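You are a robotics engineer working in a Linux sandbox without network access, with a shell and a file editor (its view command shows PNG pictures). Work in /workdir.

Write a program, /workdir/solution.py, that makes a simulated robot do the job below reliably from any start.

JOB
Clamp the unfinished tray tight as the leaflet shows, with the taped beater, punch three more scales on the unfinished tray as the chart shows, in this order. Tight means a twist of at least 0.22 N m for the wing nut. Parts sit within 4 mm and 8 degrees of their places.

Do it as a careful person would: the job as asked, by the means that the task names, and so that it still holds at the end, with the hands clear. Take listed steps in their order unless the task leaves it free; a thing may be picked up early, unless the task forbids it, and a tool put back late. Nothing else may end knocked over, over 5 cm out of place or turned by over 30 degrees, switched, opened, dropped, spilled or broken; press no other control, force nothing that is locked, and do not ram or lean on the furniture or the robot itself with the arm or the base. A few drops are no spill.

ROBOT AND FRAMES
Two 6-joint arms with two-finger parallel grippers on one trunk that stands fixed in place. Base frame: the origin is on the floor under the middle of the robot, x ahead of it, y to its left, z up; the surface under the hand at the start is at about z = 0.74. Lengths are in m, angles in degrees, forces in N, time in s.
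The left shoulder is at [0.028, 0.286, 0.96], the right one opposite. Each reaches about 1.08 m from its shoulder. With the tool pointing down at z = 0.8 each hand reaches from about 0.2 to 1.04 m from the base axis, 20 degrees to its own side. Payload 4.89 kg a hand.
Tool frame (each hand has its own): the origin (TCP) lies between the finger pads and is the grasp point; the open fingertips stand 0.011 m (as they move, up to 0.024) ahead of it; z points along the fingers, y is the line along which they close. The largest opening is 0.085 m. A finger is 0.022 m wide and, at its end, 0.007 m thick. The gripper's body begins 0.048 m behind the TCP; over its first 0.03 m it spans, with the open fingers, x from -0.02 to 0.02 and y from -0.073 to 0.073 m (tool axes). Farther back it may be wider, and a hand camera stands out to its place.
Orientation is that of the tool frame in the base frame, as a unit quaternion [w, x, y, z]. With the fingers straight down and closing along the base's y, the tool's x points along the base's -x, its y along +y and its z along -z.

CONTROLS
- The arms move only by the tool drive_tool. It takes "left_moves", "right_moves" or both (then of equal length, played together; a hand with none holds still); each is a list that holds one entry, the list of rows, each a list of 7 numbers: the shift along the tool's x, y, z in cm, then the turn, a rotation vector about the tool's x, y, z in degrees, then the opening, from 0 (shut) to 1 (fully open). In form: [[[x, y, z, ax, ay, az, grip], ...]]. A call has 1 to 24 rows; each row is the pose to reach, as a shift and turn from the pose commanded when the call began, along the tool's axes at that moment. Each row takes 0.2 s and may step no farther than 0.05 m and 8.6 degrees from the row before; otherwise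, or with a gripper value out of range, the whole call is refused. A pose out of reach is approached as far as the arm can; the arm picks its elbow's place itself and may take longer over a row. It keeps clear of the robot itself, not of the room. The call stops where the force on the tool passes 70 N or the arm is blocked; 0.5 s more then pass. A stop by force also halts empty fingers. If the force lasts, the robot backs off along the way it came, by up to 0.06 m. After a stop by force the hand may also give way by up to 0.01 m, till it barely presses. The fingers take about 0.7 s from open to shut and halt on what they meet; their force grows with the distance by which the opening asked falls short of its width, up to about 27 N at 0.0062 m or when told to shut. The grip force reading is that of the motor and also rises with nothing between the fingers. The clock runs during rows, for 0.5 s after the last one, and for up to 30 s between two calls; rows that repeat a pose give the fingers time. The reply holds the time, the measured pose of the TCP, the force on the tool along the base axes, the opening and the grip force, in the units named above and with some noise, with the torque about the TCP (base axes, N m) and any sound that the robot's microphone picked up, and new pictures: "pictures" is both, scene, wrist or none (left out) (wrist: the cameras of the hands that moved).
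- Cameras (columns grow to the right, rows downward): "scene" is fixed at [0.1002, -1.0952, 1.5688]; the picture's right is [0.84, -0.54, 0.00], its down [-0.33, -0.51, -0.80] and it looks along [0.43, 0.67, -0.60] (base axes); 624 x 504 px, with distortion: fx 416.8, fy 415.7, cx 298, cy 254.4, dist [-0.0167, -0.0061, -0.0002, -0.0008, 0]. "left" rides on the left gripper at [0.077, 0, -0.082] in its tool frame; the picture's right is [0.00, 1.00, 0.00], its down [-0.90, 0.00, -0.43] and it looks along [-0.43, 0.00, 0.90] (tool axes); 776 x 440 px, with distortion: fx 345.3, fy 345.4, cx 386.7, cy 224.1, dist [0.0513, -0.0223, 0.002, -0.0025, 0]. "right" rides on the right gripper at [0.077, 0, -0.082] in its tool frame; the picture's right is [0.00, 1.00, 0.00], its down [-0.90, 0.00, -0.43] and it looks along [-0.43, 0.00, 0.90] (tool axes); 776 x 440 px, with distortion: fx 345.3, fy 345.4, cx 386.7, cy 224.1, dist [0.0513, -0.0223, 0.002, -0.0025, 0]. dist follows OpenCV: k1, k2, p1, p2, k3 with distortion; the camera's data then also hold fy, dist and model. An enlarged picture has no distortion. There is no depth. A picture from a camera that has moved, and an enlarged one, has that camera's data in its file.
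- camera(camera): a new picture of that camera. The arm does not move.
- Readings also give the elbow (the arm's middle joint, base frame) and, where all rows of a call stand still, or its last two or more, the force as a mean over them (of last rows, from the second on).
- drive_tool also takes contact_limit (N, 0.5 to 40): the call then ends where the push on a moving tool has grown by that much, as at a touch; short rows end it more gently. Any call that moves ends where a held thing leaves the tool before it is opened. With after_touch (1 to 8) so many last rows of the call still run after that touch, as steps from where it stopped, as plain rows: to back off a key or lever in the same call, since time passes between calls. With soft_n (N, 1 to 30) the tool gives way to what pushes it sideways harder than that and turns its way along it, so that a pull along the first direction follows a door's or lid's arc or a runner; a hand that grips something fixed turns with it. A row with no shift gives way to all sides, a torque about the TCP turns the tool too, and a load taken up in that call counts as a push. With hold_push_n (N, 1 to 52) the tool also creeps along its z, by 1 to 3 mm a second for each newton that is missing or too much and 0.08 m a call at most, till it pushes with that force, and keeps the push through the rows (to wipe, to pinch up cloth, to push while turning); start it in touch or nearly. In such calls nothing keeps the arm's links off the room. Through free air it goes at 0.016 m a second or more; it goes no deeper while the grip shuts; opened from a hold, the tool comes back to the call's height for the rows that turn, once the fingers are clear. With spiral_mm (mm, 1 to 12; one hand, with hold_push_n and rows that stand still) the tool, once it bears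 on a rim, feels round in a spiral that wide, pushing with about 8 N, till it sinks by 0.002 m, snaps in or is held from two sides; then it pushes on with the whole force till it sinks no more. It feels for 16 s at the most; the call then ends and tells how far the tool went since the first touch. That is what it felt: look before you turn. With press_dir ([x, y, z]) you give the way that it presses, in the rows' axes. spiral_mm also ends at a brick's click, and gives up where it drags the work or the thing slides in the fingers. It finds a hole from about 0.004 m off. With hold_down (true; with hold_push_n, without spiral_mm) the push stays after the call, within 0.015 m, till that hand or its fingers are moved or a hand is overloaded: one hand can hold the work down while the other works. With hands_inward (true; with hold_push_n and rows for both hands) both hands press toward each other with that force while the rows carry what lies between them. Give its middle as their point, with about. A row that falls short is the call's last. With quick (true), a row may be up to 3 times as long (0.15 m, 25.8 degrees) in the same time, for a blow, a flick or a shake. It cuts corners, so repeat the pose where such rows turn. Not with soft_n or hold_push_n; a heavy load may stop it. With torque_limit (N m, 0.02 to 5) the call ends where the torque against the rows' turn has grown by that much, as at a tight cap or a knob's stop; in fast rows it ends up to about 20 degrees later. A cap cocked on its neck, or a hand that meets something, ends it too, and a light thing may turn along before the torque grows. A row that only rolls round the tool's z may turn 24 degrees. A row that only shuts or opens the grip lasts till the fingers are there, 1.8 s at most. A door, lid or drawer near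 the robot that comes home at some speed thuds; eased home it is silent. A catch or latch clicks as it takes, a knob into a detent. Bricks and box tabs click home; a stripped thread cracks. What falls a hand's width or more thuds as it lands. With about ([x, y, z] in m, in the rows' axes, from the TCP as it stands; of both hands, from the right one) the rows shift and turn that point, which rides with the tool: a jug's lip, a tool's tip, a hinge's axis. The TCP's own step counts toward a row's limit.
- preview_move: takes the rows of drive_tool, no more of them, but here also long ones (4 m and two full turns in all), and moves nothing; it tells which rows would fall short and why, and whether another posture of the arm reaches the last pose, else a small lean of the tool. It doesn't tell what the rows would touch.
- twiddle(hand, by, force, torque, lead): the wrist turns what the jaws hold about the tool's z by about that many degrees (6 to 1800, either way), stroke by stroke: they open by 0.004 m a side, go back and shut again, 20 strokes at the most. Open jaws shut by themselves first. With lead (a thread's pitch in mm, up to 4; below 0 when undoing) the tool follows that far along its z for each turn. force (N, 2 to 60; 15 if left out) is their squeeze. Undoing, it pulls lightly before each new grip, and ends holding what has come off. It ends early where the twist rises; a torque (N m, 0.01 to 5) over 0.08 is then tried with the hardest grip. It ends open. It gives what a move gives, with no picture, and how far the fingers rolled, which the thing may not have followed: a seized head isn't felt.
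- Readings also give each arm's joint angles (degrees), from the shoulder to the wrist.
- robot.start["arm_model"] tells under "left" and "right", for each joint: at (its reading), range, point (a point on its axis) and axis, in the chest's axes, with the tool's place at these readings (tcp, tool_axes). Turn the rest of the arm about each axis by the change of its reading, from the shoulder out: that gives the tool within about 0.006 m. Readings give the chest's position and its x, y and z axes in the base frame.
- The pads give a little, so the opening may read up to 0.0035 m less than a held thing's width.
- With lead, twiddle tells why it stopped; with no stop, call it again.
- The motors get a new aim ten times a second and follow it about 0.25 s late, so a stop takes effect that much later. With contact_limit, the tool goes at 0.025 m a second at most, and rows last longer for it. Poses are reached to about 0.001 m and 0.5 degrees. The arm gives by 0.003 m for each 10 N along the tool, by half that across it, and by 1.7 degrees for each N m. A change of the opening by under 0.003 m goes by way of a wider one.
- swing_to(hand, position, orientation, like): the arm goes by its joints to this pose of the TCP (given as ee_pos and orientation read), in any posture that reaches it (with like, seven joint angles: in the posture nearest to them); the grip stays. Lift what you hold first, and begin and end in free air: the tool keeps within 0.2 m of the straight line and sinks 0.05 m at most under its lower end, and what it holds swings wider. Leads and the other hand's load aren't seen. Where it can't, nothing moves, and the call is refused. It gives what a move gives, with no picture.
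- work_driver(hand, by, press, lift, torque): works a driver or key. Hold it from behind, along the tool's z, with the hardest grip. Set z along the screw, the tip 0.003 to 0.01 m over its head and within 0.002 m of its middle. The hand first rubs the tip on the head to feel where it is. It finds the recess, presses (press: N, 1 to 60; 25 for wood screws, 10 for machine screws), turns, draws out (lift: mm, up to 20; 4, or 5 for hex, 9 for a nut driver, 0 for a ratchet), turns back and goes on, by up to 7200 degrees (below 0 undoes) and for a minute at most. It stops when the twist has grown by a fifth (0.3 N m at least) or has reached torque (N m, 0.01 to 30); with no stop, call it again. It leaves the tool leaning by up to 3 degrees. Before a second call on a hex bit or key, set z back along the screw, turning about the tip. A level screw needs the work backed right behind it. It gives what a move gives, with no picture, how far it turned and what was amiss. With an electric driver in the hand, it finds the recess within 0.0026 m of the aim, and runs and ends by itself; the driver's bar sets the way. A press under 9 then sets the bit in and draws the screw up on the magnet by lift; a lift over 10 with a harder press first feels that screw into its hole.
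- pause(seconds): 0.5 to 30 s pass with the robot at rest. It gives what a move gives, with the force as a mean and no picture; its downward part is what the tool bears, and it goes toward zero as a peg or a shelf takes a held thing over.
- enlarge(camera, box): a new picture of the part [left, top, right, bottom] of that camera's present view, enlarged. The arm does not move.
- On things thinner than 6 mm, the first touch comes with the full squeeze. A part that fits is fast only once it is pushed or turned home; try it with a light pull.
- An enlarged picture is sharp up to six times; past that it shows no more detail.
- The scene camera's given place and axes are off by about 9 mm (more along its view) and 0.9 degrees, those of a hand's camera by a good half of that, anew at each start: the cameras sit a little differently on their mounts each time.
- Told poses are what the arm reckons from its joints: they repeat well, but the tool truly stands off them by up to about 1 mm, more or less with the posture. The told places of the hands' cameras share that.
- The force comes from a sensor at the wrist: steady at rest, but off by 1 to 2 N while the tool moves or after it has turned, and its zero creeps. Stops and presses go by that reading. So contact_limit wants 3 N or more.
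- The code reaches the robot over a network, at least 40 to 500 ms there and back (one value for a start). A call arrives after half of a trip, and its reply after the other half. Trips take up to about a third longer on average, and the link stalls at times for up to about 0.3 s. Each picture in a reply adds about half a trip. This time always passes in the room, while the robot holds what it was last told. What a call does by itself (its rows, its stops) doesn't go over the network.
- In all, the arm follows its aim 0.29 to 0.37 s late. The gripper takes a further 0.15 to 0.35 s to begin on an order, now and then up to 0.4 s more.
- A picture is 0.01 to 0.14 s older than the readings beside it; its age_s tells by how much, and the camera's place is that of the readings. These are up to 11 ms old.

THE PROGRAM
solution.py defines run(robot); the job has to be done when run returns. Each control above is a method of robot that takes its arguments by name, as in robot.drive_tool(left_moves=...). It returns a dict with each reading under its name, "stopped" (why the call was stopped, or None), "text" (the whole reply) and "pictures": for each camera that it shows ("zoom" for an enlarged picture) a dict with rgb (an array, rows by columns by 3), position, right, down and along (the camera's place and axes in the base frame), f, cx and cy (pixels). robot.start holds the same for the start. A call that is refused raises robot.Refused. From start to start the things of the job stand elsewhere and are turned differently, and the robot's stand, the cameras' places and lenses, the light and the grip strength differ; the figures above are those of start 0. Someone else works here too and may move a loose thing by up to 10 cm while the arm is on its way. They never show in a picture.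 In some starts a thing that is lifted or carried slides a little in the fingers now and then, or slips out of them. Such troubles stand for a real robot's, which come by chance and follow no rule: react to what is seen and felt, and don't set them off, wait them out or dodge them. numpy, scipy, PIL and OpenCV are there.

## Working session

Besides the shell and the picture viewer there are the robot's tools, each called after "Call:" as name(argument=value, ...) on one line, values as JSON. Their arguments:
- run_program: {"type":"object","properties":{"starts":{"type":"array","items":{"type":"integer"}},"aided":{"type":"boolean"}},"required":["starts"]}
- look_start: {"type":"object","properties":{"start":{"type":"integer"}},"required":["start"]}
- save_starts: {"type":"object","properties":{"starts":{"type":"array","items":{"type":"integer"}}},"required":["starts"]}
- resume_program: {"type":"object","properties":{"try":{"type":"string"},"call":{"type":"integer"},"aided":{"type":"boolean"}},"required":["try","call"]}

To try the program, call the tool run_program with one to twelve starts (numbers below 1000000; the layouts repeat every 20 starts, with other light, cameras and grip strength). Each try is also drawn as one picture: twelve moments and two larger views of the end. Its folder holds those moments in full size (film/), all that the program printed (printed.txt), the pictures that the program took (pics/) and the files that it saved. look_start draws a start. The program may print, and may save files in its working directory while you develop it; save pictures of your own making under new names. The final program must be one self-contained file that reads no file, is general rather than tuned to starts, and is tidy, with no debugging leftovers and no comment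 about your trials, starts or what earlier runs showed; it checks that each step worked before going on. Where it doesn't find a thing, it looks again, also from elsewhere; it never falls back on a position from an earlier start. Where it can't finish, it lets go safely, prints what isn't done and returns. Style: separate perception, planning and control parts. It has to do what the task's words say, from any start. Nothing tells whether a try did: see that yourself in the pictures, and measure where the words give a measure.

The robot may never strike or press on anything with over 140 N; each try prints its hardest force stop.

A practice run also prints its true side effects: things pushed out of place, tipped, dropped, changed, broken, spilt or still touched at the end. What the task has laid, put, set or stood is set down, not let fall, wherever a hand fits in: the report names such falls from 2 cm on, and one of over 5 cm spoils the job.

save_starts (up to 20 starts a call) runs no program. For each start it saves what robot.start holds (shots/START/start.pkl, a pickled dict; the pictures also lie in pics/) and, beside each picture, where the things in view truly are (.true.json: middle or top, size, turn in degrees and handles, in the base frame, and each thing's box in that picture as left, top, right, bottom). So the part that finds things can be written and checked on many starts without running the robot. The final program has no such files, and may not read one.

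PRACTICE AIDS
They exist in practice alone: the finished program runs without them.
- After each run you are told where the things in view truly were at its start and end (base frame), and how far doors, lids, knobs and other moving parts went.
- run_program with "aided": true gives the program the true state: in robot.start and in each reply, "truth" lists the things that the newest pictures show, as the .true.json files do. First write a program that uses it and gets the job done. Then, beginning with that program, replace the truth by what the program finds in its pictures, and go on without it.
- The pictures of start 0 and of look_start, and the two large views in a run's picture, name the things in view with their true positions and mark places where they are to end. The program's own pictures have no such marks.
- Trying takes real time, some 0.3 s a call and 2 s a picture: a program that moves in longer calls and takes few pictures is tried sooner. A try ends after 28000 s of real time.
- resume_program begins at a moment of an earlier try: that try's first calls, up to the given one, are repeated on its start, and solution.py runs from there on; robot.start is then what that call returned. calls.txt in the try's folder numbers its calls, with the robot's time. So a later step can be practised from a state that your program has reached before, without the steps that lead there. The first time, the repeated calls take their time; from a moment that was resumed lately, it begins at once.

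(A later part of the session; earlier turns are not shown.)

View /workdir/view/o.png

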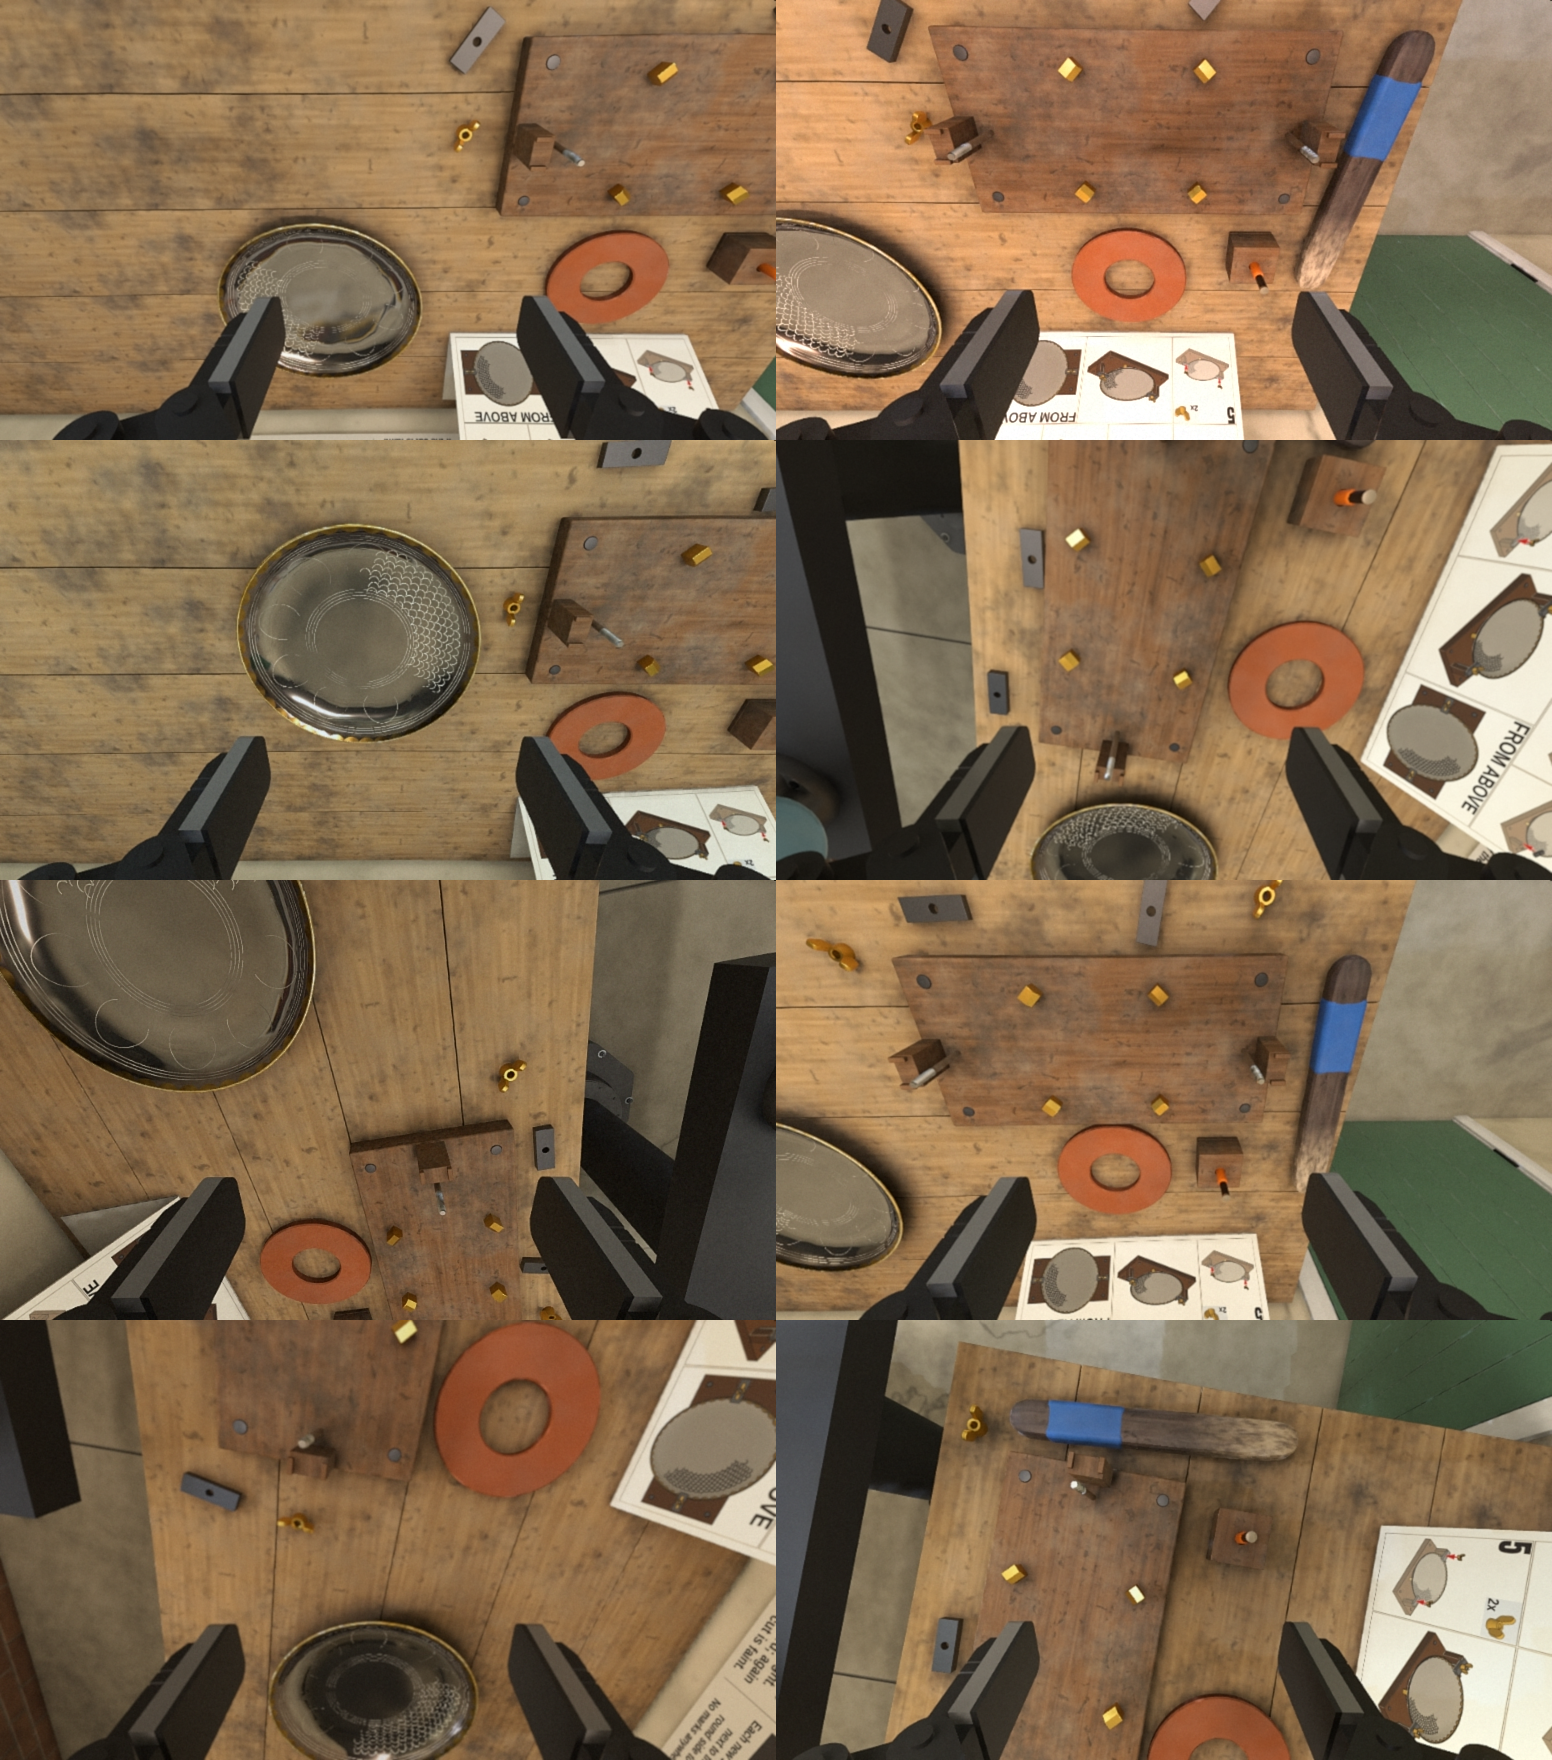

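```bash
cd /workdir; ls; ls dev; ls runs | tail -20
```

```text
dev
pics
runs
shots
solution.py
start0
view
base0.py
cal0.py
cal1.py
cal2.py
ctl0.py
geo1.py
geo2.py
geo3.py
m.py
mont.py
par0.py
pk.py
pm.py
pun0.py
scales8.npy
th.py
truths.py
wd.py
033_start108
033_start128
033_start148
033_start168
033_start188
033_start208
033_start228
033_start248
033_start28
033_start48
033_start68
033_start88
034_start108
034_start128
034_start28
034_start48
034_start68
034_start88
035_start8
036_start8
```

```bash
cd /workdir; cat dev/ctl0.py; cat dev/pun0.py; cat dev/par0.py
```

```text
import numpy as np, cv2, pickle
from scipy.spatial.transform import Rotation as Rot
np.set_printoptions(precision=4,suppress=True,linewidth=150)
def rot(axis,deg): return Rot.from_rotvec(np.asarray(axis,float)*np.radians(deg)).as_matrix()
X,Y,Z=np.eye(3)
def hd(a): return np.array([np.cos(np.radians(a)),np.sin(np.radians(a)),0])
def wrap(a,p=360): return (a+p/2)%p-p/2
DOWN=np.diag([-1.,1,-1])
def att(yaw,lean=0,toward=None):
    t=yaw if toward is None else toward
    return rot(hd(t-90),lean)@rot(Z,yaw)@DOWN
def q2R(q): return Rot.from_quat([q[1],q[2],q[3],q[0]]).as_matrix()
def R2q(R):
    q=Rot.from_matrix(R).as_quat(); return [float(q[3]),float(q[0]),float(q[1]),float(q[2])]
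CAM=np.array([0.077,0,-0.082])
BASE={'left':np.array([.06,.42,.96]),'right':np.array([.06,-.42,.96])}
def split(h,p,R):
    ax=np.cross(-Z,R[:,2]); s=np.linalg.norm(ax); sw=ax/max(s,1e-9)*np.arctan2(s,-R[2,2])
    T=Rot.from_rotvec(sw).as_matrix().T@R@DOWN
    W=p-0.242*R[:,2]-BASE[h]; psi=np.degrees(np.arctan2(W[1],W[0])+(1 if h=='left' else -1)*np.arcsin(min(1,.134/np.hypot(*W[:2]))))
    return np.r_[p,np.degrees(sw[:2]),psi+wrap(np.degrees(np.arctan2(T[1,0],T[0,0]))-psi)]
def join(s): return s[:3],Rot.from_rotvec([s[3],s[4],0],degrees=True).as_matrix()@rot(Z,s[5])@DOWN
class Rig:
    def __init__(s,robot): s.r=robot; s.last=robot.start; s.out={}
    def save(s): pickle.dump(s.out,open('o.pkl','wb'))
    def truth(s,*names,cam='scene'):
        for t in s.r.camera(camera=cam)['truth']:
            if any(n in t['name'] for n in names): print('  T',t['name'],t['centre'],t['yaw'],t['tilt'],t['foot_top_z'])
    def scene(s,name,P,k=5):
        c=s.r.start['pictures'].get('scene') or s.r.camera(camera='scene')['pictures']['scene']
        d=np.array(P)-c['position']; z=d@c['along']; u,v=c['cx']+c['f']*(d@c['right'])/z, c['cy']+c['f']*(d@c['down'])/z
        w,h=312/k,252/k
        s.out[name]=s.r.enlarge(camera='scene',box=[int(u-w),int(v-h),int(u+w),int(v+h)])['pictures']['zoom']
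class Arm:
    def __init__(s,rig,h,grip=None): s.g=rig; s.h=h; s.grip=min(1,rig.last[h+'_width']/.085) if grip is None else grip
    p=property(lambda s:np.array(s.g.last[s.h+'_ee_pos'])); R=property(lambda s:q2R(s.g.last[s.h+'_orientation']))
    F=property(lambda s:np.array(s.g.last[s.h+'_ft_force'])); T=property(lambda s:np.array(s.g.last[s.h+'_ft_torque'])); w=property(lambda s:s.g.last[s.h+'_width'])
    def say(s,tag):
        L=s.g.last; ex=[l for l in L['text'].split('\n') if not l.startswith(('time_s','left_','right_','chest','left joints','right joints','hardest press','stops so far'))]
        print(tag,L['time_s'],s.p,split(s.h,s.p,s.R)[3:].round(1),'F',s.F,'T',s.T,'w',s.w,L[s.h+'_grip_force'],*[e[:90] for e in ex])
    def rows(s,poses):
        p0,R0=s.p,s.R
        return [[float(x) for x in (*(R0.T@(p-p0)*100),*Rot.from_matrix(R0.T@R).as_rotvec(degrees=True),s.grip)] for p,R in poses]
    def raw(s,rows,**kw):
        s.g.last=s.g.r.drive_tool(**{s.h+'_moves':[[[float(x) for x in r] for r in rows]]},**kw); return s.g.last['stopped']
    def play(s,poses,**kw):
        for i in range(0,len(poses),22):
            if s.raw(s.rows(poses[i:i+22]),**kw):
                if not kw: print('STOP',s.g.last['time_s'],s.p,s.g.last['stopped'][:70])
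                return s.g.last['stopped']
    def move(s,p=None,R=None,step=0.04,astep=7,hold=0,**kw):
        a=split(s.h,s.p,s.R); b=split(s.h,s.p if p is None else np.array(p,float),s.R if R is None else R)
        n=max(1,int(np.ceil(max(np.linalg.norm((b-a)[:3])/step,np.linalg.norm((b-a)[3:])/astep))))
        w=np.ones(n) if n<2 or kw else np.r_[.33,.67,np.ones(n-2),.67,.33]
        t=np.cumsum(w)/w.sum()
        st=s.play([join(a+(b-a)*k) for k in list(t)+[1]*hold],**kw)
        if not st and not kw and np.linalg.norm(s.p-b[:3])>0.008: s.say('SHORT')
        return st
    def jaw(s,w): s.grip=min(1,w/.085); s.raw([[0]*6+[s.grip]])
    def pause(s,t=0.5): s.g.last=s.g.r.pause(seconds=t)
    def look(s,target,dist,yaw=0,pitch=0):
        R=att(yaw,pitch-25.5); s.move(np.array(target)-R@[-0.431,0,0.902]*dist-R@CAM,R,hold=1)
    def shot(s,name,P,k):
        c=s.R.T@(np.array(P)-s.p)-CAM; z=c@[-.431,0,.902]; u=386.7+345.3*c[1]/z; v=224.1+345.3*(c@[-.902,0,-.431])/z
        w,hh=388/k,220/k; u=min(max(u,w),776-w); v=min(max(v,hh),440-hh)
        r=s.g.r.enlarge(camera=s.h,box=[int(u-w),int(v-hh),int(u+w),int(v+hh)]); pic=r['pictures']['zoom']; pic['ee']=(s.p,s.R); s.g.out[name]=pic
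        return r
def get(g,name,near=None,cam='scene'):
    c=[t for t in g.r.camera(camera=cam)['truth'] if name in t['name']]
    if near is not None: c.sort(key=lambda t:np.linalg.norm(np.array(t['centre'][:2])-near[:2]))
    return np.r_[c[0]['centre'][:2],0],c[0]['yaw']
def at(h,P,back=0): R=att(h,55); return P-R[:,2]*(.012+back),R
def setup(robot):
    g=Rig(robot); L=Arm(g,'left'); A=Arm(g,'right')
    L.move([.35,.55,1.1],DOWN)
    c,y=np.array([.524,.15,0]),-8; gp=c+hd(y)*.015
    A.grip=.9; A.move(gp+Z*1.0,att(y)); A.move(gp+Z*.765,step=.02,hold=1); A.jaw(0)
    A.move(gp+Z*1.0,step=.02)
    A.move([.55,-.45,1.0],att(140),step=.03,astep=5); g.truth('beater',cam='right')
    P=np.array([.640,.03,.808])
    L.grip=.4; p,R=at(-45,P,.05); L.move(p+Z*.1,R); L.move(p,R); L.move(*at(-45,P),step=.01,hold=1); L.jaw(0)
    L.play([at(h,P+Z*.004) for h in np.linspace(-45,-90,10)]+[at(-90,P+Z*.001)]); L.jaw(.03)
    L.play([at(h,P) for h in np.linspace(-90,-45,8)]); L.jaw(0)
    L.move(L.p+Z*.05,step=.01); L.move(L.p+Z*.1)
    B=np.array([.455,-.131,0]); az=-131.6; T=B+hd(az)*.091+Z*.7973
    L.move(*at(az,T+Z*.16)); L.move(*at(az,T+Z*.09),hold=1); L.say('hover'); g.truth('punch','tray',cam='left')
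    return g,L,A,B
def level(A):
    p=np.array([.62,-.5,.98]); A.move(p,att(140)); p[2]=.85; A.move(p); p[2]=.7645; A.move(p,step=.015,hold=1); p[2]=.98; A.move(p)
def swing(A,p,yaw,path):
    # path: (height of TCP over contact, head-up pitch deg)
    ps=[(p+Z*h,att(yaw,a)) for h,a in path]
    A.move(*ps[0],hold=1); A.raw(A.rows(ps[1:]),quick=True)
KEYS=[(0.6315,0.296),(0.5276,0.188),(0.5264,0.1935),(0.5814,0.2682),(0.6128,0.2019),(0.5415,0.1457),(0.5213,0.2061),(0.5373,0.157),(0.5951,0.167),(0.5261,0.1937),(0.5066,0.2405),(0.616,0.2714)]
ZS=[1.0382,1.0362,1.1359,1.0864,1.0636,1.115,1.0522,1.0594,1.1118,1.0873,1.1226,1.1115]
def index(robot): return int(np.argmin(np.linalg.norm(np.c_[KEYS,ZS]-robot.start['left_ee_pos'],axis=1)))
def prep(robot):
    g=Rig(robot); L=Arm(g,'left'); A=Arm(g,'right')
    B=np.array([.4553,-.13,0]); L.move([.35,.55,1.1],DOWN); A.grip=.88
    for k in range(4):
        A.grip=.88
        for h in(.87,.81):
            pad,_=get(g,'pad'); A.move(pad+[0,-.066,h],DOWN)
        pad,_=get(g,'pad'); A.move(pad+[0,-.066,.8]); A.move(pad+[0,-.066,.76],DOWN,hold=1); A.jaw(0)
        if not A.move(pad+[0,-.066,.85],DOWN): break
    A.move(B+[0,-.066,.85],DOWN); A.move(B+[0,-.066,.794],DOWN,step=.01)
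    A.jaw(.07); A.move(B+[0,-.066,.95])
    az=160; R=att(az+90+180,51,az+180); A.grip=.42
    for k in range(3):
        A.grip=.42
        for h in(.1,0,0):
            tr,yaw=get(g,'tray'); gp=tr+hd(az)*.150+Z*.775; A.move(gp-R[:,2]*.06+Z*h,R)
        A.move(gp,R,step=.01,hold=1); A.jaw(0)
        if not A.move(gp+Z*.2,R,step=.02): break
    R=rot(Z,-20)@R; az-=20
    A.move(B+hd(az)*.152+Z*.975,R,step=.03); A.move(B+hd(az)*.152+Z*.84,R,step=.02,hold=1); c,_=get(g,'tray',cam='right')
    A.move(np.r_[(A.p+B-c)[:2],.8195],R,step=.005); A.jaw(.03); A.move(A.p-R[:,2]*.06);A.move(A.p+Z*.15); A.move([.5,-.1,1.05],DOWN)
    return g,L,A,B
def take_beater(g,A,off):
    for k in range(4):
        A.grip=.9
        for h in(1,.82,.81):
            c,y=get(g,'beater'); gp=c+hd(y)*off; A.move(gp+Z*h,att(y))
        A.move(gp+Z*.765,step=.02,hold=1); A.jaw(0)
        if not A.move(gp+Z*1.0,step=.02): break
    A.move([.55,-.5,1.0],att(0),step=.03,astep=5)
def take_punch(g,L):
    P=np.array([.640,.03,.808])
    L.grip=.4; p,R=at(-45,P,.05); L.move(p+Z*.1,R); L.move(p,R); L.move(*at(-45,P),step=.01,hold=1); L.jaw(0)
    L.play([at(h,P+Z*.004) for h in np.linspace(-45,-90,10)]+[at(-90,P+Z*.001)]); L.jaw(.03)
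    L.play([at(h,P) for h in np.linspace(-90,-45,8)]); L.jaw(0)
    L.move(L.p+Z*.05,step=.01); L.move(L.p+Z*.1)
def place(g,L,T):
    T=np.r_[T,.795]; L.move(*at(-90,T+Z*.16)); L.move(*at(-90,T+Z*.09),hold=1); L.move(L.p-Z*.044,step=.002,contact_limit=3); L.move(L.p-Z*.001)
    return T
def see(g,L,T,n): L.move(L.p+Z*.02,hold=1); L.shot(n,T,3); g.save()

def tr(g,name,cam):
    return [(t['centre'],t['yaw'],t['tilt']) for t in g.r.camera(camera=cam)['truth'] if name in t['name']]
def regrip(g,A,off):
    p=np.array([.6,-.58,1]); A.move(p,att(0)); p[2]=.85; A.move(p); A.move(np.r_[p[:2],.765],step=.015); A.jaw(.08); c,y=get(g,'beater',cam='right'); A.move(c+hd(y)*off+Z*.766,att(y),hold=1); A.jaw(0); A.move(A.p+Z*.28,step=.035)
def blow(g,A,p,path,yaw=0):
    ps=[(p+Z*h,att(yaw,a)) for h,a in path]
    A.move(*ps[0],hold=1); t=g.last['time_s']; st=A.raw(A.rows(ps[1:]),quick=True); dt=g.last['time_s']-t-.9-.2*(len(ps)-1)
    ex=[l for l in g.last['text'].split('\n') if l.startswith(('heard','stops so'))]
    A.move(p+Z*.1,att(yaw)); return f"dt{dt:.1f} {(st or '')[60:140]} {ex} {tr(g,'beater','right')}"
```

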